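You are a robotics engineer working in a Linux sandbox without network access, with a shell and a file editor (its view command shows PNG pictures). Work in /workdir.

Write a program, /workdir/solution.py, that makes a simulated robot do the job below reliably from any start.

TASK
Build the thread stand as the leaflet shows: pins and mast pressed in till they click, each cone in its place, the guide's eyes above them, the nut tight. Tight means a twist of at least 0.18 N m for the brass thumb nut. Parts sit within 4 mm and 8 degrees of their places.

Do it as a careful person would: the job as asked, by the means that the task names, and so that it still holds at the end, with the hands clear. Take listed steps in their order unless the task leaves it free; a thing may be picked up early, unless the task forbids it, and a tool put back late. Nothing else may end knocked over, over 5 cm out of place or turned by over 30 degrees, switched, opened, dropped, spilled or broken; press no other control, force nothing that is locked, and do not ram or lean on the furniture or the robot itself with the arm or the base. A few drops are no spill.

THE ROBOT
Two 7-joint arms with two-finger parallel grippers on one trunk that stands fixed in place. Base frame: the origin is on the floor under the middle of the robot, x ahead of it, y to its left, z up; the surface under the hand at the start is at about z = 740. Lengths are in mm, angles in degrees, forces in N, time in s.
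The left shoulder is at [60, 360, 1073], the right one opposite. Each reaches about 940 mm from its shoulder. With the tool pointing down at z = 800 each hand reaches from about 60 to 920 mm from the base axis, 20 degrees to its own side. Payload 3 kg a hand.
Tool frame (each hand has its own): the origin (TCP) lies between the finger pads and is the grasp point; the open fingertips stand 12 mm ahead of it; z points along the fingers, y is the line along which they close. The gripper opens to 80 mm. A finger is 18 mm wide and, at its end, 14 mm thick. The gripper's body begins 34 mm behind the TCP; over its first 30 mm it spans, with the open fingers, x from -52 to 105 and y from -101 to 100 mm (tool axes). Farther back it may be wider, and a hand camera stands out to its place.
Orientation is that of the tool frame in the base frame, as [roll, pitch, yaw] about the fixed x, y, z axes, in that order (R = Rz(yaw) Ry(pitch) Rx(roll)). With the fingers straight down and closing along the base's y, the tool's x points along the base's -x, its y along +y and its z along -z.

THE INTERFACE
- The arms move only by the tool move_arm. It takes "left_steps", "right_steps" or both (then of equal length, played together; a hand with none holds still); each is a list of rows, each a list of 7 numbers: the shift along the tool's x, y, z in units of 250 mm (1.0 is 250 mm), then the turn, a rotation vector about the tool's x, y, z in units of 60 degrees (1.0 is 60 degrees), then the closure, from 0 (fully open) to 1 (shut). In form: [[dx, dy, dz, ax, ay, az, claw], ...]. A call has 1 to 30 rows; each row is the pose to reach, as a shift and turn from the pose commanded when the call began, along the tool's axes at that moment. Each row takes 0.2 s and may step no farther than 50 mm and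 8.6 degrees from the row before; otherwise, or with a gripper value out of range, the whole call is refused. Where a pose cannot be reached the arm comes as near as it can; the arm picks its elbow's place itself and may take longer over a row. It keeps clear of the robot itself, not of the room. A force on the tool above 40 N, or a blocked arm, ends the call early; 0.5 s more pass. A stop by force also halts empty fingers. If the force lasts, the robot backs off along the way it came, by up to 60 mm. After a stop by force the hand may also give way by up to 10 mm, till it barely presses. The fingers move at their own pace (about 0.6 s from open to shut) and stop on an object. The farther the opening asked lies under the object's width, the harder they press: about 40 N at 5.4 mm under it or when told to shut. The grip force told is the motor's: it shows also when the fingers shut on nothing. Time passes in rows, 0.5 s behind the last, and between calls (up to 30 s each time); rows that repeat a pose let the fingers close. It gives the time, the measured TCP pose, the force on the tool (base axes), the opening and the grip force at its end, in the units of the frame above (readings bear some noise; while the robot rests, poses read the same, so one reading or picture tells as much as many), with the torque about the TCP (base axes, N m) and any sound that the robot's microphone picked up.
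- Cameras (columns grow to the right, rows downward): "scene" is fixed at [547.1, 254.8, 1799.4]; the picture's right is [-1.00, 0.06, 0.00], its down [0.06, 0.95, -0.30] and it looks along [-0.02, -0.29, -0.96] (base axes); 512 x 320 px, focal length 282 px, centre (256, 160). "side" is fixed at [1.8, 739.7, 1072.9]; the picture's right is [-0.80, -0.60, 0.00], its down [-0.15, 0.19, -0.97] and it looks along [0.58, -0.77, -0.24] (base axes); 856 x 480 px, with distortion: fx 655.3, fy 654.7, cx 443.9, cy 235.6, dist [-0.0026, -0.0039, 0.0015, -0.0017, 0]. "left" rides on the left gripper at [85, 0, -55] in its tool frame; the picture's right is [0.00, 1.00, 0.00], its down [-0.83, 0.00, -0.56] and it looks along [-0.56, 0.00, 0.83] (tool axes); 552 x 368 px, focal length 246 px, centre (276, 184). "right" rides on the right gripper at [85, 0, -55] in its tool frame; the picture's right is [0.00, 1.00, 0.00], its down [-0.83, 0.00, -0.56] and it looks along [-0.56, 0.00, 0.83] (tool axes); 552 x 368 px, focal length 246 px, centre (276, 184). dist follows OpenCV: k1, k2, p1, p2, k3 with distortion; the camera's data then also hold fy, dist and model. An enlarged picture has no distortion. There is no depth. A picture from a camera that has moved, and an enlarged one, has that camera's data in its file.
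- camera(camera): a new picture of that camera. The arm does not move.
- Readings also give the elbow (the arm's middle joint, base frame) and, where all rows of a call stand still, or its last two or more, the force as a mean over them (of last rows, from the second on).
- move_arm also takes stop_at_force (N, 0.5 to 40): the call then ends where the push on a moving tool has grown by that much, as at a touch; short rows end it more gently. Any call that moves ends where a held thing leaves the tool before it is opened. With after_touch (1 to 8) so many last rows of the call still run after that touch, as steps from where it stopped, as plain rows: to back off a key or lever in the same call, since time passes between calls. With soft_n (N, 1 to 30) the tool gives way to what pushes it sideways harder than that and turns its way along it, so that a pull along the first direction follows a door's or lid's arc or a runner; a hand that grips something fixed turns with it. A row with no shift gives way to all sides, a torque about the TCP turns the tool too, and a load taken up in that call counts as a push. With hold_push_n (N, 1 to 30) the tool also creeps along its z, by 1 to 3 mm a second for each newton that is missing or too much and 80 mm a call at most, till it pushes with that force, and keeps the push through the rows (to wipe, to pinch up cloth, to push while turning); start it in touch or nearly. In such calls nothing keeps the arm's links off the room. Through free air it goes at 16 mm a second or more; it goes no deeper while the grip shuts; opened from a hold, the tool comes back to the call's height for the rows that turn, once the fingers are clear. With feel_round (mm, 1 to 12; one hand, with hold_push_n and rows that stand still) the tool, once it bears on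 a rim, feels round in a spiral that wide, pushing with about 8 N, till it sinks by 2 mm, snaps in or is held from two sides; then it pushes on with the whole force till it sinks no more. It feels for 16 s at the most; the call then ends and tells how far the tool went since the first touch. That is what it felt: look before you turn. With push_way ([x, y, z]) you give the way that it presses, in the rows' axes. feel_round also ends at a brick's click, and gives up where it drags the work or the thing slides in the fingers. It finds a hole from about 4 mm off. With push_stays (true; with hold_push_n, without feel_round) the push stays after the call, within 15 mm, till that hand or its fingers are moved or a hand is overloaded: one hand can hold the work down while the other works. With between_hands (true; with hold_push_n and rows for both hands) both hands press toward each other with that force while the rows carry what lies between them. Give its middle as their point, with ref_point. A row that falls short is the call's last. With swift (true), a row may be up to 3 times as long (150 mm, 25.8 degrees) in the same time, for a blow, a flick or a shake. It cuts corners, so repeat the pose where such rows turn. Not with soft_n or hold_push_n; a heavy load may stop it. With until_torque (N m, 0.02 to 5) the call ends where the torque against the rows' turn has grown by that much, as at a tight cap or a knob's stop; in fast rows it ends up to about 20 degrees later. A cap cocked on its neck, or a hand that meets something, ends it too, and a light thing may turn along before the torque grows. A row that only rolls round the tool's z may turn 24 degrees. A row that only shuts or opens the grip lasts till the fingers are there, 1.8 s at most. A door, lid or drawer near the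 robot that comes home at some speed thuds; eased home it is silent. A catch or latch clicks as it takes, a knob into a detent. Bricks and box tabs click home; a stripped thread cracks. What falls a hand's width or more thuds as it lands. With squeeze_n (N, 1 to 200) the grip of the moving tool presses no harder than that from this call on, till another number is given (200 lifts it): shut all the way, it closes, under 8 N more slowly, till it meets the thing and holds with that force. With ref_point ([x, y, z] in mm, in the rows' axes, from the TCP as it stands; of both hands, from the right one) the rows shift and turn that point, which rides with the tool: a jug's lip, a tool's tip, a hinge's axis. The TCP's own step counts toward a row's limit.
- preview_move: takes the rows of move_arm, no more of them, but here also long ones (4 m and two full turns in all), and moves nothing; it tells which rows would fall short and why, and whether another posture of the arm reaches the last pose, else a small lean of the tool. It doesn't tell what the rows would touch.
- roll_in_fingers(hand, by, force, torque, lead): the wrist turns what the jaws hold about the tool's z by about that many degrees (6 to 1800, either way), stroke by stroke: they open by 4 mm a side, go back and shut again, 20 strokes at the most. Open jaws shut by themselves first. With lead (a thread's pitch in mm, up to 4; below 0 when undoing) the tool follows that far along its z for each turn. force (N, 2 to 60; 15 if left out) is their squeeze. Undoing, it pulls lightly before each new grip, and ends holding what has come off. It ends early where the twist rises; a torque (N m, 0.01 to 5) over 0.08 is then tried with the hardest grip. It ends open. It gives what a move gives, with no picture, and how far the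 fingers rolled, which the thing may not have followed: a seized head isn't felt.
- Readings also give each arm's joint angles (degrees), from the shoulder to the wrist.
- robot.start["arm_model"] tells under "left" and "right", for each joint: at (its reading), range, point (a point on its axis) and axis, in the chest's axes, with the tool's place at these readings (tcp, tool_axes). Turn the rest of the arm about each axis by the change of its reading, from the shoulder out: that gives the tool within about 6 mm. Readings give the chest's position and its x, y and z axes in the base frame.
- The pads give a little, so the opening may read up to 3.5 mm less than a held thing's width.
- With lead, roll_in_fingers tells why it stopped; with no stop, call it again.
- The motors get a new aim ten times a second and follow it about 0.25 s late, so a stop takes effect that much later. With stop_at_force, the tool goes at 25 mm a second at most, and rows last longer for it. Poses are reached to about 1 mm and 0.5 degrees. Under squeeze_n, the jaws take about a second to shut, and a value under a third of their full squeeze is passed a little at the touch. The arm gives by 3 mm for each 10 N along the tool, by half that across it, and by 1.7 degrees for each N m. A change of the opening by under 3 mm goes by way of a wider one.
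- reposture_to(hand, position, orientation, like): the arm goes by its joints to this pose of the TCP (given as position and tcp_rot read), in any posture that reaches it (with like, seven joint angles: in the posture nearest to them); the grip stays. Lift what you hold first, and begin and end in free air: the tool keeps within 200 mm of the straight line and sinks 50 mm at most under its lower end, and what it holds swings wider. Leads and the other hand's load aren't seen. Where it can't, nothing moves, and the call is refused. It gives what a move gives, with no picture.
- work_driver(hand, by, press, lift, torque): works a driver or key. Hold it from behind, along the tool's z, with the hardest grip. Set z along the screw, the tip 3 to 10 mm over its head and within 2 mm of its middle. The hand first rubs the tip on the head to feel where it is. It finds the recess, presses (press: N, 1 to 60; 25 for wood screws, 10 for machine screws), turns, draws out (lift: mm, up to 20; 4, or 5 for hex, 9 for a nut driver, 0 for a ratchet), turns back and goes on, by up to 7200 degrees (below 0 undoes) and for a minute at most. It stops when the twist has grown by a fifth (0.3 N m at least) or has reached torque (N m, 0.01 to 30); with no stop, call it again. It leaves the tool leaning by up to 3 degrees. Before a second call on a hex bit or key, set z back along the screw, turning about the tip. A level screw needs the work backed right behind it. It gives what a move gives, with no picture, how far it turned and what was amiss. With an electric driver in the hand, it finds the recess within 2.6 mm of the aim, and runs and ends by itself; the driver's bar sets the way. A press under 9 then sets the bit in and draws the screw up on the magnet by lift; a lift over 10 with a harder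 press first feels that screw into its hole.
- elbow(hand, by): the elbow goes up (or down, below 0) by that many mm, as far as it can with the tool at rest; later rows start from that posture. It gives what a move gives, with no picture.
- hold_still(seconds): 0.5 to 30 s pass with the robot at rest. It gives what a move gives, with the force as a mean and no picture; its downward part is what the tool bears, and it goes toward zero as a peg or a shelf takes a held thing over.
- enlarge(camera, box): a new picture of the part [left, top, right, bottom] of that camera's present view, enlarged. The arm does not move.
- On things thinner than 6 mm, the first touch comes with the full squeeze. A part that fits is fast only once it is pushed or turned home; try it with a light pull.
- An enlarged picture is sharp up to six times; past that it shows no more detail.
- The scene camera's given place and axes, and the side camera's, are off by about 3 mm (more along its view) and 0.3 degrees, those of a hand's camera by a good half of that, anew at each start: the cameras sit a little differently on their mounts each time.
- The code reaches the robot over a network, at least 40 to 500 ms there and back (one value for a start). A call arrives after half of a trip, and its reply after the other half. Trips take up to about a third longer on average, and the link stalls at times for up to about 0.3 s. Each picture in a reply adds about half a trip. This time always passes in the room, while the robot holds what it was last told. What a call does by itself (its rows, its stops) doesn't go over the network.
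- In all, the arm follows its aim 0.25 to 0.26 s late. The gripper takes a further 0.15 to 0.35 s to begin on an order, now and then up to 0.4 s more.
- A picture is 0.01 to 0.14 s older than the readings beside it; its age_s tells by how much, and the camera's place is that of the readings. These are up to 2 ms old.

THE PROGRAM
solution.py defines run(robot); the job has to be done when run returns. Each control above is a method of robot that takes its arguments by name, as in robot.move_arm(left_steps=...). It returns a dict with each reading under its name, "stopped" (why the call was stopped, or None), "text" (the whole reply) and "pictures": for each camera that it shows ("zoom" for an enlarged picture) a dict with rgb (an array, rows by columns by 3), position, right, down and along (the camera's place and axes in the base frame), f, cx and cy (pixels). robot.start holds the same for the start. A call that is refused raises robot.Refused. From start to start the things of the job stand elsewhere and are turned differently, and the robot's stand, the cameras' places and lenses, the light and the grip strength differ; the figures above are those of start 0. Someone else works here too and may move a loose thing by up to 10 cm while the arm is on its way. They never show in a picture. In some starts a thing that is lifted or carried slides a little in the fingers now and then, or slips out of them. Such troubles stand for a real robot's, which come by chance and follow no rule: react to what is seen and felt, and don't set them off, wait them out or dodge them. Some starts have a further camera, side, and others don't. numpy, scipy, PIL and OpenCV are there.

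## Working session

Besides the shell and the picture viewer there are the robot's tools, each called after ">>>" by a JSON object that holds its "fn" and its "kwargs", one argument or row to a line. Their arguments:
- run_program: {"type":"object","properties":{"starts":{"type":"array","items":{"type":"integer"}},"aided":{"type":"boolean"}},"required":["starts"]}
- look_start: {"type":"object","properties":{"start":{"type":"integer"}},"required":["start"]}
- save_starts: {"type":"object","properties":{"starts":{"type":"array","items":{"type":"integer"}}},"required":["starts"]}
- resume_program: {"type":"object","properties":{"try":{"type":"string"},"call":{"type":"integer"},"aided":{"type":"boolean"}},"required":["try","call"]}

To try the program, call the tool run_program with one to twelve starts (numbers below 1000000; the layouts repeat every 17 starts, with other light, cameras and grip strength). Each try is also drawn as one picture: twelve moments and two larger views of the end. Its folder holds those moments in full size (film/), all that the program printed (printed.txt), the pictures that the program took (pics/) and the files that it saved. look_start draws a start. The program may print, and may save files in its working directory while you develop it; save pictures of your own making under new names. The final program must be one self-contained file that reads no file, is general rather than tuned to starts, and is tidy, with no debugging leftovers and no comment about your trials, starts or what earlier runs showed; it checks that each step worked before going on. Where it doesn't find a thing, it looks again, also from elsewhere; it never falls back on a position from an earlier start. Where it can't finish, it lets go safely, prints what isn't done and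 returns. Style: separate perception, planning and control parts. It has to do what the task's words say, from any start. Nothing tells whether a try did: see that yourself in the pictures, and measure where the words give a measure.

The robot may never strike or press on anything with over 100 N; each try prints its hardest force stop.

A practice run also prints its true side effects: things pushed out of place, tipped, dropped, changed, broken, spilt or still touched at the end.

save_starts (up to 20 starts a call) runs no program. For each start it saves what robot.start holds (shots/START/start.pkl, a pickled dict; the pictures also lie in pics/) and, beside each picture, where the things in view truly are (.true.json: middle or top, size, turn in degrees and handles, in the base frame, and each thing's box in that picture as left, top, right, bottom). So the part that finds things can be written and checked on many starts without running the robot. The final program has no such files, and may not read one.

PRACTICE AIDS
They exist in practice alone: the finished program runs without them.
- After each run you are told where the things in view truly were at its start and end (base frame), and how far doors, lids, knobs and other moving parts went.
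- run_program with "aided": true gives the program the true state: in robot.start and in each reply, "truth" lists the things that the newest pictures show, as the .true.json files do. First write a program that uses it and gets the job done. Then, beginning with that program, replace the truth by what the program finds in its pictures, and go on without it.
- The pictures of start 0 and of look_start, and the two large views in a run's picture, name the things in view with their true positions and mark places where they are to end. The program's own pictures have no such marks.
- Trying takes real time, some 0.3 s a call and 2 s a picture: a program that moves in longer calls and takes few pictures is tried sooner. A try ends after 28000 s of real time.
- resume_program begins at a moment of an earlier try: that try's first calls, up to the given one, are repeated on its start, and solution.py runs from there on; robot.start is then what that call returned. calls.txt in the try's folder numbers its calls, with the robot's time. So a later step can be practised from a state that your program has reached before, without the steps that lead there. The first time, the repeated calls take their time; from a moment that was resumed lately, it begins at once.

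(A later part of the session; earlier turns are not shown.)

```bash
cd /workdir; for s in 208 210 214; do echo == $s; grep -a -E "PLAN|FOUND|PRINT|STOCK|EXAM|DROP|passed its limit" runs/039_start$s/log.txt | sed -n '/PLAN mast/,$p' | cut -c1-175 | head -42; done
```

```text
== 208
PLAN mast [328. 295. 769.] seat right cost 1.05 pitch 70 h 171 op 26 slide 0 out [0. 0. 0.] pick y -180 place z [ 0.    0.94 -0.34] 1s
DROP mast 13 36 [419.03 236.98 983.49]
PRINT (practice) let go of the mast; trying again
STOCK 3 (array([419.03323728, 236.97988819, 749.14099672]),) ['mast']
f056 EXAM mast True 2 r 0.64->0.68 [379. 266. 758.] -> [379.  266.2 757.1] tilt 89 ERR [-1.   0.2 -0.9] tilt 89
FOUND mast 0.68 [378.98 266.23 757.1 ] tilt 89 head 138.8 ERR [-1.   0.2 -0.9] tilt 89 19s
PLAN mast [379. 266. 757.] seat right cost 1.31 pitch 90 h 170 op 26 slide 0 out [0. 0. 0.] pick y 116 place z [ 0.  1. -0.] 0s
PRINT mast: done
PLAN guide [362.  35. 754.] seat right cost 0.44 pitch 0.0 h 14 op 28 slide 0 out [0. 0. 0.] pick y 90 place z [ 0. -0. -1.] 1s
DROP guide 9 10 [ 501.79   92.89 1074.57]
PRINT (practice) let go of the guide; trying again
STOCK 3 (array([501.78812216,  92.88540788, 749.14099672]),) ['guide']
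STOCK 15 () ['guide']
f064 EXAM guide False 2 r 0.53->0.53 [237. 192. 833.] -> [237.5 192.  833.4] tilt 66 ERR [-123.5 -116.   828.4] tilt 0
f065 EXAM guide False 2 r 0.44->0.44 [235.  -1. 827.] -> [234.7  -1.  826.7] tilt 66 ERR [-126.3 -309.   821.7] tilt 0
f066 EXAM guide False 2 r 0.49->0.49 [239. 161. 836.] -> [238.7 161.2 836. ] tilt 66 ERR [-122.3 -146.8  831. ] tilt 0
f067 EXAM guide False 2 r 0.49->0.49 [238. 140. 833.] -> [237.7 139.7 833.5] tilt 66 ERR [-123.3 -168.3  828.5] tilt 0
f068 EXAM guide False 2 r 0.47->0.47 [239.  99. 837.] -> [239.1  98.7 836.6] tilt 66 ERR [-121.9 -209.3  831.6] tilt 0
f069 EXAM guide False 2 r 0.40->0.40 [215. 129. 807.] -> [214.9 128.9 806.9] tilt 66 ERR [-146.1 -179.1  801.9] tilt 0
f070 EXAM guide False 2 r 0.31->0.31 [237. 171. 832.] -> [236.9 171.  832.1] tilt 66 ERR [-124.1 -137.   827.1] tilt 0
PRINT looking for the guide
STOCK 18 () ['guide']
f072 EXAM guide False 2 r 0.48->0.48 [ 454. -485.  781.] -> [ 453.5 -484.6  781.2] tilt 35 ERR [  92.5 -792.6  776.2] tilt 0
f073 EXAM guide False 2 r 0.35->0.35 [ 461. -449.  799.] -> [ 461.1 -448.9  798.8] tilt 35 ERR [ 100.1 -756.9  793.8] tilt 0
PRINT looking for the guide
STOCK 12 () ['guide']
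f075 EXAM guide False 2 r 0.44->0.44 [227. 129. 792.] -> [227.4 129.2 792.1] tilt 63 ERR [-133.6 -178.8  787.1] tilt 0
PRINT looking for the guide
STOCK 12 () ['guide']
f077 EXAM guide False 2 r 0.53->0.53 [233. 266. 824.] -> [232.8 266.3 824. ] tilt 66 ERR [-128.2  -41.7  819. ] tilt 0
f078 EXAM guide False 2 r 0.39->0.39 [225.  -6. 830.] -> [225.1  -5.9 830.1] tilt 66 ERR [-135.9 -313.9  825.1] tilt 0
f079 EXAM guide False 2 r 0.38->0.38 [226. -33. 832.] -> [225.7 -33.4 831.5] tilt 66 ERR [-135.3 -341.4  826.5] tilt 0
f080 EXAM guide False 2 r 0.44->0.44 [227. 174. 834.] -> [226.5 174.2 834. ] tilt 66 ERR [-134.5 -133.8  829. ] tilt 0
f081 EXAM guide False 2 r 0.44->0.44 [244. 106. 847.] -> [243.6 105.6 847.2] tilt 66 ERR [-117.4 -202.4  842.2] tilt 0
f082 EXAM guide False 2 r 0.42->0.42 [237. 118. 832.] -> [236.8 118.3 832.1] tilt 66 ERR [-124.2 -189.7  827.1] tilt 0
f083 EXAM guide False 2 r 0.41->0.41 [215. 141. 783.] -> [214.8 140.7 782.7] tilt 66 ERR [-146.2 -167.3  777.7] tilt 0
f084 EXAM guide False 2 r 0.41->0.41 [209. 171. 795.] -> [209.4 170.9 795. ] tilt 66 ERR [-151.6 -137.1  790. ] tilt 0
f085 EXAM guide False 2 r 0.41->0.41 [238. 154. 835.] -> [237.8 153.9 834.7] tilt 66 ERR [-123.2 -154.1  829.7] tilt 0
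f086 EXAM guide False 2 r 0.46->0.46 [226. 165. 807.] -> [225.5 165.4 807.1] tilt 66 ERR [-135.5 -142.6  802.1] tilt 0
f087 EXAM guide False 2 r 0.42->0.42 [221. 109. 798.] -> [221.5 109.4 797.5] tilt 66 ERR [-139.5 -198.6  792.5] tilt 0
PRINT looking for the guide
STOCK 18 () ['guide']
== 210
PLAN mast [378. 294. 769.] seat right cost 1.07 pitch 70 h 171 op 26 slide 0 out [0. 0. 0.] pick y 180 place z [-0.27  0.9  -0.34] 1s
DROP mast 22 37 [ 441.27  160.36 1005.97]
PRINT (practice) let go of the mast; trying again
STOCK 3 (array([441.2713281 , 160.36164288, 749.00256474]),) ['mast']
f068 EXAM mast False 2 r 0.38->0.38 [325. 234. 769.] -> [324.9 234.2 769. ] tilt 90 ERR [-170.1   33.2  740. ] tilt 101
f069 EXAM mast False 2 r 0.37->0.37 [299. 223. 765.] -> [298.6 223.4 764.6] tilt 93 ERR [-196.4   22.4  735.6] tilt 101
f070 EXAM mast False 2 r 0.36->0.36 [303. 108. 781.] -> [302.8 107.9 780.8] tilt 77 ERR [-192.2  -93.1  751.8] tilt 101
f071 EXAM mast False 2 r 0.36->0.36 [307. 241. 795.] -> [306.6 240.6 795.1] tilt 73 ERR [-188.4   39.6  766.1] tilt 101
f072 EXAM mast False 2 r 0.36->0.36 [325.  91. 760.] -> [324.6  91.1 759.9] tilt 90 ERR [-170.4 -109.9  730.9] tilt 101
f073 EXAM mast False 2 r 0.33->0.33 [326. 228. 769.] -> [325.6 228.2 768.9] tilt 90 ERR [-169.4   27.2  739.9] tilt 101
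f074 EXAM mast False 2 r 0.33->0.33 [296.  54. 755.] -> [296.4  54.1 755.2] tilt 99 ERR [-198.6 -146.9  726.2] tilt 101
f075 EXAM mast False 2 r 0.32->0.32 [326. 265. 769.] -> [325.6 265.1 768.9] tilt 90 ERR [-169.4   64.1  739.9] tilt 101
f076 EXAM mast False 2 r 0.32->0.32 [303. 134. 784.] -> [303.5 133.7 783.6] tilt 74 ERR [-191.5  -67.3  754.6] tilt 101
f077 EXAM mast False 2 r 0.32->0.32 [324.  11. 760.] -> [323.9  10.7 759.9] tilt 90 ERR [-171.1 -190.3  730.9] tilt 101
f078 EXAM mast False 2 r 0.31->0.31 [310.  97. 815.] -> [309.9  96.6 815.3] tilt 60 ERR [-185.1 -104.4  786.3] tilt 101
f079 EXAM mast False 2 r 0.38->0.38 [295. 100. 748.] -> [294.5 100.4 748. ] tilt 90 ERR [-200.5 -100.6  719. ] tilt 101
f080 EXAM mast False 2 r 0.37->0.37 [295.  79. 746.] -> [294.6  78.9 746.2] tilt 90 ERR [-200.4 -122.1  717.2] tilt 101
f081 EXAM mast False 2 r 0.35->0.35 [300.  97. 771.] -> [300.2  96.6 770.5] tilt 79 ERR [-194.8 -104.4  741.5] tilt 101
f082 EXAM mast False 2 r 0.34->0.34 [296. 254. 752.] -> [295.5 254.  752.1] tilt 94 ERR [-199.5   53.   723.1] tilt 101
f083 EXAM mast False 2 r 0.34->0.34 [294. -31. 746.] -> [293.5 -30.8 745.9] tilt 90 ERR [-201.5 -231.8  716.9] tilt 101
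f084 EXAM mast False 2 r 0.32->0.32 [294. 283. 746.] -> [294.2 283.  745.9] tilt 90 ERR [-200.8   82.   716.9] tilt 101
f085 EXAM mast False 2 r 0.32->0.32 [300. 227. 768.] -> [299.6 226.9 767.7] tilt 114 ERR [-195.4   25.9  738.7] tilt 101
f086 EXAM mast False 2 r 0.32->0.32 [301. 183. 773.] -> [300.8 183.5 772.6] tilt 106 ERR [-194.2  -17.5  743.6] tilt 101
STOCK 15 () ['mast']
f088 EXAM mast False 2 r 0.39->0.39 [772. 156. 760.] -> [771.6 156.4 759.8] tilt 90 ERR [276.6 -44.6 730.8] tilt 101
f089 EXAM mast True 2 r 0.39->0.41 [768. 117. 759.] -> [772.9 120.7 759.1] tilt 91 ERR [277.9 -80.3 730.1] tilt 101
FOUND mast 0.41 [772.87 120.7  759.06] tilt 91 head 85.1 ERR [277.9 -80.3 730.1] tilt 101 88s
PLAN None  152s
STOCK 3 (array([772.87116946, 120.69656183, 749.00256474]),) ['mast']
f091 EXAM mast False 2 r 0.45->0.45 [777. 116. 760.] -> [777.1 116.1 760. ] tilt 90 ERR [282.1 -84.9 731. ] tilt 101
f092 EXAM mast False 2 r 0.41->0.41 [768.  45. 760.] -> [767.5  44.5 760. ] tilt 90 ERR [ 272.5 -156.5  731. ] tilt 101
f093 EXAM mast False 2 r 0.36->0.36 [697. 145. 760.] -> [696.8 145.3 759.9] tilt 90 ERR [201.8 -55.7 730.9] tilt 101
f094 EXAM mast False 2 r 0.32->0.32 [773. 117. 798.] -> [773.1 117.  797.6] tilt 67 ERR [278.1 -84.  768.6] tilt 101
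f095 EXAM mast False 2 r 0.32->0.32 [752. -19. 794.] -> [751.6 -19.2 793.9] tilt 107 ERR [ 256.6 -220.2  764.9] tilt 101
f096 EXAM mast False 2 r 0.30->0.30 [765.  31. 820.] -> [764.7  31.1 819.5] tilt 121 ERR [ 269.7 -169.9  790.5] tilt 101
STOCK 15 () ['mast']
f098 EXAM mast False 2 r 0.33->0.33 [765.  47. 760.] -> [764.8  47.1 759.6] tilt 90 ERR [ 269.8 -153.9  730.6] tilt 101
PRINT there is no way to take the mast; trying again
PRINT looking for the mast
STOCK 18 () ['mast']
f100 EXAM mast True 2 r 0.41->0.44 [772. 116. 759.] -> [771.8 114.1 758.7] tilt 90 ERR [276.8 -86.9 729.7] tilt 101
FOUND mast 0.44 [771.78 114.11 758.71] tilt 90 head 78.8 ERR [276.8 -86.9 729.7] tilt 101 113s
== 214
PLAN mast [478. 295. 769.] seat left cost 0.97 pitch -70 h 171 op 26 slide 0 out [0. 0. 0.] pick y -0 place z [-0.   -0.94 -0.34] 1s
DROP mast 16 23 [ 642.62  163.03 1063.72]
PRINT (practice) let go of the mast; trying again
STOCK 3 (array([642.62293789, 163.03235057, 748.97833   ]),) ['mast']
f071 EXAM mast True 2 r 0.53->0.73 [751. 183. 758.] -> [750.7 184.5 755.5] tilt 90 ERR [0.7 0.5 0.5] tilt 90
FOUND mast 0.73 [750.7  184.53 755.52] tilt 90 head 15.7 ERR [0.7 0.5 0.5] tilt 90 22s
PLAN mast [751. 185. 756.] push left cost 0.00 pitch 0.0 h -20 op 0 slide 0.0 out [  7. -30.   0.] pick y 103  19s
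PRINT the mast is not where it was; trying again
f074 EXAM mast True 2 r 0.64->0.68 [758. 152. 755.] -> [755.4 160.6 757.6] tilt 89 ERR [ 0.4 -0.4  2.6] tilt 90
STOCK 3 (array([756.91754861, 154.78605555, 748.97833   ]),) []
PLAN mast [755. 161. 758.] push left cost 0.00 pitch 0.0 h 9 op 0 slide 0.0 out [ 14. -27.   0.] pick y 28  6s
  c579 t1385 l move 6 {'stop_at_force': 8} [705.2, 274.2, 764.1] F [-0.6, 0.8, 0.2] op 2.2 g0 ey 402 stopped in row 4 (left hand): the force on the tool passed its limit at 40
PRINT the mast is not where it was; trying again
f077 EXAM mast True 2 r 0.55->0.58 [764. 134. 757.] -> [758.9 162.2 755.5] tilt 89 ERR [0.9 0.2 0.5] tilt 90
STOCK 3 (array([767.23239742, 134.52055638, 748.97833   ]),) []
PLAN mast [759. 162. 756.] push left cost 0.00 pitch 0.0 h 9 op 0 slide 0.0 out [ 14. -28.   0.] pick y 26  5s
PRINT the mast is not where it was; trying again
STOCK 3 (array([771.32483752, 134.26065141, 748.97833   ]),) ['mast']
f080 EXAM mast True 2 r 0.66->0.59 [762. 162. 755.] -> [762.2 161.4 754.6] tilt 90 ERR [ 1.2 -0.6 -0.4] tilt 90
FOUND mast 0.59 [762.2  161.42 754.62] tilt 90 head 11.4 ERR [ 1.2 -0.6 -0.4] tilt 90 36s
PLAN mast [762. 161. 755.] push left cost 0.00 pitch 0.0 h 48 op 0 slide 0.0 out [ -3. -31.   0.] pick y -5  24s
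PRINT the mast is not where it was; trying again
STOCK 3 (array([758.8653184 , 133.26767518, 748.97833   ]),) ['mast']
f083 EXAM mast True 2 r 0.64->0.66 [760. 161. 756.] -> [759.8 160.7 755.3] tilt 90 ERR [ 0.8 -0.3  0.3] tilt 90
FOUND mast 0.66 [759.83 160.68 755.26] tilt 90 head 8.8 ERR [ 0.8 -0.3  0.3] tilt 90 26s
PLAN mast [760. 161. 755.] push left cost 0.00 pitch 0.0 h 7 op 0 slide 0.0 out [ 14. -28.   0.] pick y 26  26s
PRINT the mast is not where it was; trying again
f086 EXAM mast False 2 r 0.58->0.58 [769. 131. 756.] -> [768.8 130.5 756. ] tilt 90 ERR [  5.8 -30.5   1. ] tilt 90
STOCK 3 (array([772.78668763, 131.59038775, 748.97833   ]),) ['mast']
f087 EXAM mast True 2 r 0.66->0.45 [754. 215. 762.] -> [758.7 187.8 754.9] tilt 90 ERR [-4.3 26.8 -0.1] tilt 90
FOUND mast 0.45 [758.7  187.78 754.88] tilt 90 head 0.5 ERR [-2.3 25.8 -0.1] tilt 90 28s
PLAN mast [759. 188. 755.] push left cost 0.00 pitch 0.0 h 44 op 0 slide 0.0 out [ 23. -51.   0.] pick y -66  1s
PRINT the mast is not where it was; trying again
STOCK 3 (array([781.7847339 , 136.73186398, 748.97833   ]),) ['mast']
f090 EXAM mast True 2 r 0.71->0.47 [766. 224. 755.] -> [768.8 192.6 755.9] tilt 90 ERR [-3.2 33.6  0.9] tilt 90
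FOUND mast 0.47 [768.77 192.57 755.87] tilt 90 head -178.5 ERR [ 5.8 31.6  0.9] tilt 90 36s
PLAN mast [769. 193. 756.] push left cost 0.00 pitch 0.0 h 97 op 0 slide 0.0 out [ 18. -25.   0.] pick y -55  20s
PRINT SKIPPING: the mast is not where it was
PLAN mast [787. 169. 756.] push left cost 0.00 pitch 0.0 h 63 op 0 slide 0.0 out [ -6. -30.   0.] pick y 80  3s
PRINT the mast is not where it was; trying again
f094 EXAM mast False 2 r 0.62->0.62 [783. 140. 756.] -> [782.6 140.4 755.8] tilt 91 ERR [  1.6 -16.6   0.8] tilt 90
STOCK 3 (array([779.43495856, 140.99765557, 748.97833   ]),) ['mast']
```

```bash
cd /workdir && ls && cat build.sh
```

```text
backup
build.sh
data
dev
ov.py
pics
runs
shots
solution.py
src
start0
#!/bin/bash
# usage: build.sh [extra files appended]  -> solution.py
cd /workdir
cat src/*.py "$@" > solution.py
python3 -c "import ast;ast.parse(open('solution.py').read())" && wc -l solution.py
```

```bash
cd /workdir && cat src/60_grasps.py
```

```text
# ======================================================================================
# Planning: how to take a part from where it lies to where it belongs
# ======================================================================================

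SPARE = 14.0        # how much wider than a part the fingers open
HOVER = 55.0        # how far above a grasp the hand stops to look
EASY = 3.5          # the cost of a plan that needs no second thought


@dataclass(eq=False)
class Grasp:
    T: np.ndarray       # the tool's pose in the part's frame
    cost: float
    width: float = 0.0
    pitch: float = 0.0


@dataclass(eq=False)
class Seat:
    """Where a part is to end, relative to the base."""
    T: np.ndarray
    depth: float = 0.0          # how far the part goes down from its first touch
    slide: float = 0.0          # how far it may slide down by itself
    host: Thing = None          # what it goes into or onto
    axial: bool = False         # whether the fingers have to point along the part's axis


@dataclass(eq=False)
class Plan:
    thing: Thing
    hand: object
    grasp: Grasp
    opening: float
    part: np.ndarray            # the part's pose, turned round its axis to suit the grasp
    way_out: np.ndarray         # a shift that frees the part before it is lifted
    goal: np.ndarray = None     # its pose at the end, turned likewise; None if it is only pushed along its way out
    seat: Seat = None           # None if it is only set down elsewhere
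    slide: float = 0.0
    cost: float = 0.0


def _axial(height, pitch, back=0.0, cost=0.0, aside=0.0):
    return Grasp(shift(aside, 0, height) @ DOWN @ turn(Y, pitch) @ shift(0, 0, -back), cost + back / 30, pitch=pitch)


def _tip_drop(pitch):
    """How far the lowest corner of a finger lies under the TCP."""
    return FINGERTIP * np.cos(np.radians(pitch)) + 9 * abs(np.sin(np.radians(pitch)))


@cache
def grasps(kind):
    """The grasps that suit a kind of part, the best first."""
    both = lambda *pitches: [sign * p for p in pitches for sign in (1, -1)]
    if kind.shape is PIN:
        options = [_axial(82, 0)] + [_axial(h, p, b - deeper, 0.5 - deeper / 15 + abs(h - 80) / 50) for h in (82, 70, 55, 35, 12)
                                     for p, b in zip(both(90, 80, 70), (9.6, 9.6, 11, 11, 12, 12)) for deeper in (0, 5)]
    elif kind.shape is DISC:
        options = [_axial(_tip_drop(p) + low, p, 0, c + low / 5, 3 * (p > 30)) for low in (1, 2.5) for p, c in ((40, 0), (46, 0.1), (0, 0), (20, 0.1))]
    elif kind.shape is INSERT:
        options = [_axial(h, p, b, abs(p) / 200 + abs(h - 25) / 50) for h in (20, 25, 30) for p in [0] + both(20, 35, 50, 65, 80, 95) for b in (0, 4)]
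        options += [_axial(h, p, 4, 0.8) for h in (12, 18) for p in both(115, 135, 180)]
    elif kind.shape is CONE:
        options = [_axial(h, p, b, abs(p) / 200) for h in (50, 58, 66, 74, 82) for p in [0] + both(20, 35, 50, 65, 80, 96) for b in (0, 5)]
        options += [_axial(h, p, b, 0.6) for h in (22, 36, 50) for p in both(96, 112, 128) for b in (3, 8)]
    elif kind.shape is MAST:
        options = [_axial(h, p, b, abs(abs(p) - 90) / 200 + abs(h - 170) / 200) for h in (95, 140, 170, 205) for p in both(50, 70, 90) + [110] for b in (3.5, 7.5)]
    elif kind.shape is GUIDE:
        options = [_axial(_tip_drop(p) + 1, p, 0, abs(p) / 60) for p in [0] + both(20, 35)]
        spots = [(0, -40, -90, 0), (0, -40, 90, 0.15), (0, -20, 90, 0.5)] + [(x, -64, yaw, 1.2) for x in (-40, 40) for yaw in (0, 180)]
        options = [Grasp(shift(x, y) @ turn(Z, yaw) @ g.T, g.cost + extra) for g in options for x, y, yaw, extra in spots]
    else:
        options = [_axial(15.5, 0), _axial(17.5, 0, cost=0.2)]
        options += [Grasp(g.T @ shift(x), g.cost + abs(x) / 20, pitch=g.pitch) for x in both(6) + [0]
                    for g in (_axial(9.5, p, b, 0.2) for p in both(25, 43, 62, 90, 133, 152) for b in (6.5, 10.3))]
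    for grasp in options:
        x, y, z = apply(inverse(grasp.T), kind.shape.surface(2.0)).T
        grasp.width = 2 * np.abs(y[(np.abs(x) < 9) & (z > -5) & (z < FINGERTIP)]).max(initial=0)
    clear = lambda g: PALM.distance(apply(inverse(g.T), kind.shape.points)).min() > 4
    return sorted((g for g in options if g.width and clear(g)), key=lambda g: g.cost)


def spins(kind):
    return [turn(Z, angle) for angle in np.arange(0, 360, kind.symmetry or 15)]


def upright_spin(thing):
    """The thing's pose; a round one is turned so that its x lies in the upright plane through its axis."""
    T = thing.T
    if thing.kind.symmetry or abs(T[2, 2]) > 0.9995:
        return T
    y = unit(np.cross(Z, T[:3, 2]))
    return pose(np.c_[np.cross(y, T[:3, 2]), y, T[:3, 2]], T[:3, 3])


def settled(thing, floor):
    """The pose that a thing takes when it is let go on the floor."""
    T = upright_spin(thing)
    tilt = angle_between(T[:3, 2], Z)
    change = 0 if thing.kind.symmetry else min((rest - tilt for rest in thing.kind.rests), key=abs)
    return floor.resting(thing.shape, T @ shift(*thing.shape.middle) @ turn(Y, change) @ shift(*-thing.shape.middle))


def ways_out(thing, room):
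    """Shifts after which the thing can be lifted straight up, the shortest first."""
    def clearance(way):
        return room.to_things(thing.shape, [shift(*way) @ raised(thing.T, h) for h in (0, 6, 12, 20, 30, 45, 60)]).min()

    wanted = min(room.to_things(thing.shape, [thing.T])[0] - 1.5, 2)
    if clearance(np.zeros(3)) >= wanted:
        return [np.zeros(3)]
    ways = [apply(turn(Z, angle), [length, 0, 2]) for length in (20, 35, 55) for angle in range(0, 360, 45)]
    passable = lambda way: room.to_things(thing.shape, [shift(*way * s) @ thing.T for s in (0.3, 0.6)]).min() >= min(wanted, 0)
    return [way for way in ways if clearance(way) >= 3 and passable(way)][:4] or [np.zeros(3)]


def crowding(clearance):
    return np.where(clearance < 2, np.inf, 1.2 * np.exp((2 - clearance) / 6))


def reach_costs(hand, poses, room):
    poses = np.asarray(poses)
    postures, strains = hand.arm.solve(poses)
    lean = np.degrees(np.arccos(np.clip(-poses[:, 2, 2], -1, 1)))
    to_other = hand.side * (poses[:, 1, 3] - 150 * poses[:, 1, 2] - parking(-hand.side, room.floor)[1, 3])
    costs = (strains + lean / 250 + np.abs(postures[:, 6] - hand.arm.rest[6]) / 700 + np.maximum(400 - to_other, 0) / 200
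             + crowding(room.to_arm(hand.arm, postures) / 2))
    return np.where((strains > 1) | (to_other < 240), np.inf, costs)


def _cheapest(hand, poses, room, extra_cost, limit):
    """Cost, index and details of the best of the tool poses; extra_cost gives the rest of a pose's cost and the details."""
    best = (limit, None, None)
    if len(poses):
        costs = reach_costs(hand, poses, room)
        for i in np.argsort(costs):
            if costs[i] >= best[0]:
                break
            extra, details = extra_cost(i)
            if costs[i] + extra < best[0]:
                best = (costs[i] + extra, i, details)
    return best


def _off_floor(room, poses, opening):
    poses = np.asarray(poses)
    free = room.to_floor(fingers(round(opening)), poses) > 0.5
    free[free] = room.to_floor(PALM, poses[free]) > 5
    return free


def plan_transfer(hands, scene, thing, goals, seat, failed, spare):
    """The cheapest way to take the thing to one of the goals, or None. Plans like the failed ones cost more."""
    host = seat.host if seat and seat.host.kind.name != "base" else None
    pick_room, place_room = Room.of(scene, but=[thing]), Room.of(scene, but=[thing, host])
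    itself = Room(scene.floor, [apply(thing.T, thing.shape.points)])
    its_host = Room(scene.floor, [apply(host.T, host.shape.surface(2.0))] if host else [])
    exits = ways_out(thing, pick_room)
    sunk = np.clip(scene.floor.depth(thing.shape, thing.T), 0, 1.5)
    parts = np.array([raised(upright_spin(thing), sunk) @ spin for spin in spins(thing.kind)])
    all_ends = np.array([goal @ spin for goal in goals for spin in spins(thing.kind)])
    slide = seat.slide if seat else 0
    levels = np.array([0, 6, 12, 18, 24, 34, 46, 60, 80, 105])
    levels = levels[levels <= (seat.depth if seat else 0) + 46]
    best = None
    for grasp in grasps(thing.kind):
        if seat and (seat.axial and grasp.pitch or abs(grasp.pitch) > 110):
            continue
        opening = min(grasp.width + spare, FULL_OPENING)
        lever = apply(grasp.T, [0, 0, 3]) - thing.shape.middle
        cost = grasp.cost + norm((thing.T[:3, :3] @ lever)[:2]) / 60 * (thing.shape is CONE)
        picks = parts[_off_floor(pick_room, parts @ grasp.T, opening)]
        picks = picks[pick_room.to_things(fingers(round(opening)), picks @ grasp.T) > 2]
        if not len(picks):
            continue
        ends = all_ends[_off_floor(place_room, shift(0, 0, slide) @ all_ends @ grasp.T, opening)]

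        @cache
        def pick_cost(i):
            path = [raised(picks[i] @ grasp.T, h) for h in (0, 10, 22, 36, HOVER)]
            if itself.to_hand(path, opening).min() < 1.5:
                return np.inf, None
            clear = pick_room.to_hand(path, opening).min()
            outs = [pick_room.to_hand([shift(*way) @ T for T in path], grasp.width).min() if way.any() else FAR for way in exits]
            return crowding(min(clear, max(outs))), exits[int(np.argmax(outs))]

        @cache
        def place_cost(i):
            path = [raised(ends[i] @ grasp.T, h) for h in levels]
            clear = np.where(_off_floor(place_room, path, opening) & (its_host.to_things(PALM, path) > 3), place_room.to_hand(path, opening), 0)
            costs = crowding(np.minimum.accumulate(clear[::-1])[::-1]) + np.where(levels <= slide, levels / 40, np.inf)
            return costs.min(), levels[costs.argmin()]

        for hand in hands if len(ends) else ():
            own = cost + sum(plan.hand is hand and abs(plan.grasp.pitch - grasp.pitch) < 12 for plan in failed)
            limit = (best.cost if best else 8.0) - own
            first, pick, way_out = _cheapest(hand, picks @ grasp.T, pick_room, pick_cost, limit)
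            if pick is not None:
                second, place, drop = _cheapest(hand, ends @ grasp.T, place_room, place_cost, limit - first)
                if place is not None:
                    best = Plan(thing, hand, grasp, opening, picks[pick], way_out, ends[place], seat, drop, own + first + second)
    return best


def free_spots(scene, thing, tilt, count=3):
    """Poses on the mat, with much room round them, near the thing and not close to the robot. Lying, it points about toward the robot."""
    shape, floor = thing.shape, scene.floor
    places = floor.places(25.0)
    places = places[floor.height(places, -45) == floor.mat[2, 3]]
    room = np.minimum(cKDTree(Room.of(scene, but=[thing]).points[:, :2]).query(places[:, :2])[0], 125)
    merit = room - np.linalg.norm(places - thing.middle, axis=1) / 12 - np.maximum(400 - places[:, 0], 0) / 2
    chosen = []
    for i in np.argsort(-merit):
        if len(chosen) < count and all(norm(places[i] - other) > 70 for other in chosen):
            chosen.append(places[i])
    yaws = (0, 90, 180, 270) if shape is GUIDE else range(0, 360, 45) if shape is NUT and tilt else (135, 180, 225) if tilt else (0,)
    poses = [floor.resting(shape, shift(*place) @ turn(Z, yaw) @ turn(Y, tilt) @ shift(*-shape.middle)) for place in chosen for yaw in yaws]
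    return [T for T, clear in zip(poses, Room.of(scene, but=[thing]).to_things(shape, poses)) if clear > 15]


def detours(hands, scene, thing, failed, spare):
    """Ways to leave the thing where it can be taken better. The nut may be let go leaning; it rights itself."""
    for tilt, lean in itertools.product(thing.kind.rests, (0, 15) if thing.shape is NUT else (0,)):
        spots = thing.detours < 3 and free_spots(scene, thing, tilt + lean)
        plan = spots and plan_transfer(hands, scene, thing, spots, None, failed, spare)
        if plan:
            yield plan


def plan_move(hands, scene, thing, seat, failed):
    """The move that takes the thing to the seat, or a detour that makes this easier, or None."""
    goals = [scene.base.T @ seat.T]

    def helps(detour):
        turns_it_over = abs(detour.goal[2, 2] - thing.T[2, 2]) > 0.15
        return turns_it_over or plan_transfer(hands, scene.without([thing]), Thing(thing.kind, detour.goal), goals, seat, (), SPARE)

    for spare in (SPARE, SPARE / 2):
        direct = plan_transfer(hands, scene, thing, goals, seat, failed, spare)
        if direct and (direct.cost < EASY or thing.detours > 1 or thing.shape in (PIN, MAST)):
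            return direct
        detour = next((plan for plan in detours(hands, scene, thing, failed, spare) if direct or helps(plan)), None)
        if direct or detour:
            return detour if detour and (not direct or detour.cost + 1.5 < direct.cost) else direct
    return None


def push_ways(scene, thing, room):
    """Level shifts of the thing that are free, those first that are short and leave room for the fingers and the palm."""
    shape, floor, points = thing.shape, scene.floor, apply(thing.T, thing.shape.core)
    space = lambda way: sum(np.minimum(room.tree.query(points + way + up * Z)[0], most).mean() / most for up, most in ((0, 40), (60, 110)))
    ways = [apply(turn(Z, heading(thing.T[:3, 2]) + angle), [length, 0, 0]) for angle in range(0, 360, 15) for length in (25, 50, 80, 120)]
    wanted = min(room.to_things(shape, [thing.T])[0], 2) - 2
    for way in sorted(ways, key=lambda way: norm(way) / 500 - space(way)):
        poses = [shift(*way * share) @ thing.T for share in np.linspace(0.1, 1, 10)]
        stays_up = floor.height(thing.middle + way, -15) >= min(floor.height(thing.middle), floor.mat[2, 3])
        if stays_up and room.to_things(shape, poses).min() >= wanted and max(floor.depth(shape, T) for T in poses) < 5:
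            yield way


def plan_shove(hands, thing, way, room):
    """How the shut fingers can push the thing that way, or None."""
    itself = Room(room.floor, [apply(thing.T, thing.shape.surface(2.0))])
    middle = shift(*thing.middle[:2], room.floor.height(thing.middle, -2) + 1.5) @ turn(Z, heading(way))
    for pitch, aside, yaw in itertools.product((0, -28), (0, 5, -5, 9, -9), (0, 90, 180, 270)):
        tool = turn(Z, yaw) @ _axial(_tip_drop(pitch), pitch).T
        track = [middle @ shift(along, aside) @ tool for along in np.arange(-thing.shape.radius - 35, 0, 2)]
        touching = itself.to_things(fingers(0), track) < 1
        start = track[max(touching.argmax() - 3, 0)]
        path = [raised(start, h) for h in (HOVER, 36, 22, 10)] + [shift(*way * share) @ start for share in np.linspace(0, 1.1, 12)]
        if touching.any() and _off_floor(room, path, 0).all() and min(room.to_hand(path, 0).min(), itself.to_hand(path[:4], 0).min()) > 2:
            costs = [reach_costs(hand, [start, path[-1]], room).max() for hand in hands]
            if min(costs) < 2:
                return Plan(thing, hands[int(np.argmin(costs))], Grasp(inverse(thing.T) @ start, 0), 0.0, thing.T, way + 6 * unit(way))
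    return None


def shoves(hands, scene, thing, failed):
    room = Room.of(scene, but=[thing])
    tried = lambda way: any(plan.goal is None and angle_between(plan.way_out, way) < 20 for plan in failed)
    return filter(None, (plan_shove(hands, thing, way, room) for way in push_ways(scene, thing, room) if not tried(way)))


def plan_push(hands, scene, thing, seat, failed):
    """A push after which the thing can be taken, or None."""
    pushed = lambda plan: Thing(thing.kind, scene.floor.resting(thing.shape, shift(*plan.way_out) @ thing.T))
    plans = itertools.islice(shoves(hands, scene, thing, failed), 6)
    return next((plan for plan in plans if plan_move(hands, scene.without([thing]), pushed(plan), seat, ())), None)


def plan_clearing(hands, scene, thing, seat, failed, planner):
    """A move that takes away a loose part which keeps the planner from finding a way, or None."""
    places = [*apply(thing.T, thing.shape.core), apply(scene.base.T, seat.T[:3, 3])]
    distance = lambda other: min(norm(other.middle - place) for place in places)
    loose = [other for other in scene.things if other.kind.rests and not other.built_in and other is not thing]
    near = sorted((other for other in loose if distance(other) < 250), key=distance)
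    if near and planner(hands, scene.without(near), thing, seat, failed):
        for count, other in enumerate(near, 1):
            plan = planner(hands, scene.without(near[:count]), thing, seat, failed) and next(detours(hands, scene, other, failed, SPARE), None)
            if plan:
                return plan
    return None


def plan_step(hands, scene, things, seat, failed):
    """The next move toward getting one of the things to the seat, or None."""
    planners = (plan_move, partial(plan_clearing, planner=plan_move), plan_push, partial(plan_clearing, planner=plan_push))
    plans = filter(None, (planner(hands, scene, thing, seat, failed) for planner in planners for thing in things))
    return next(itertools.chain(plans, shoves(hands, scene, things[0], failed)), None)
```

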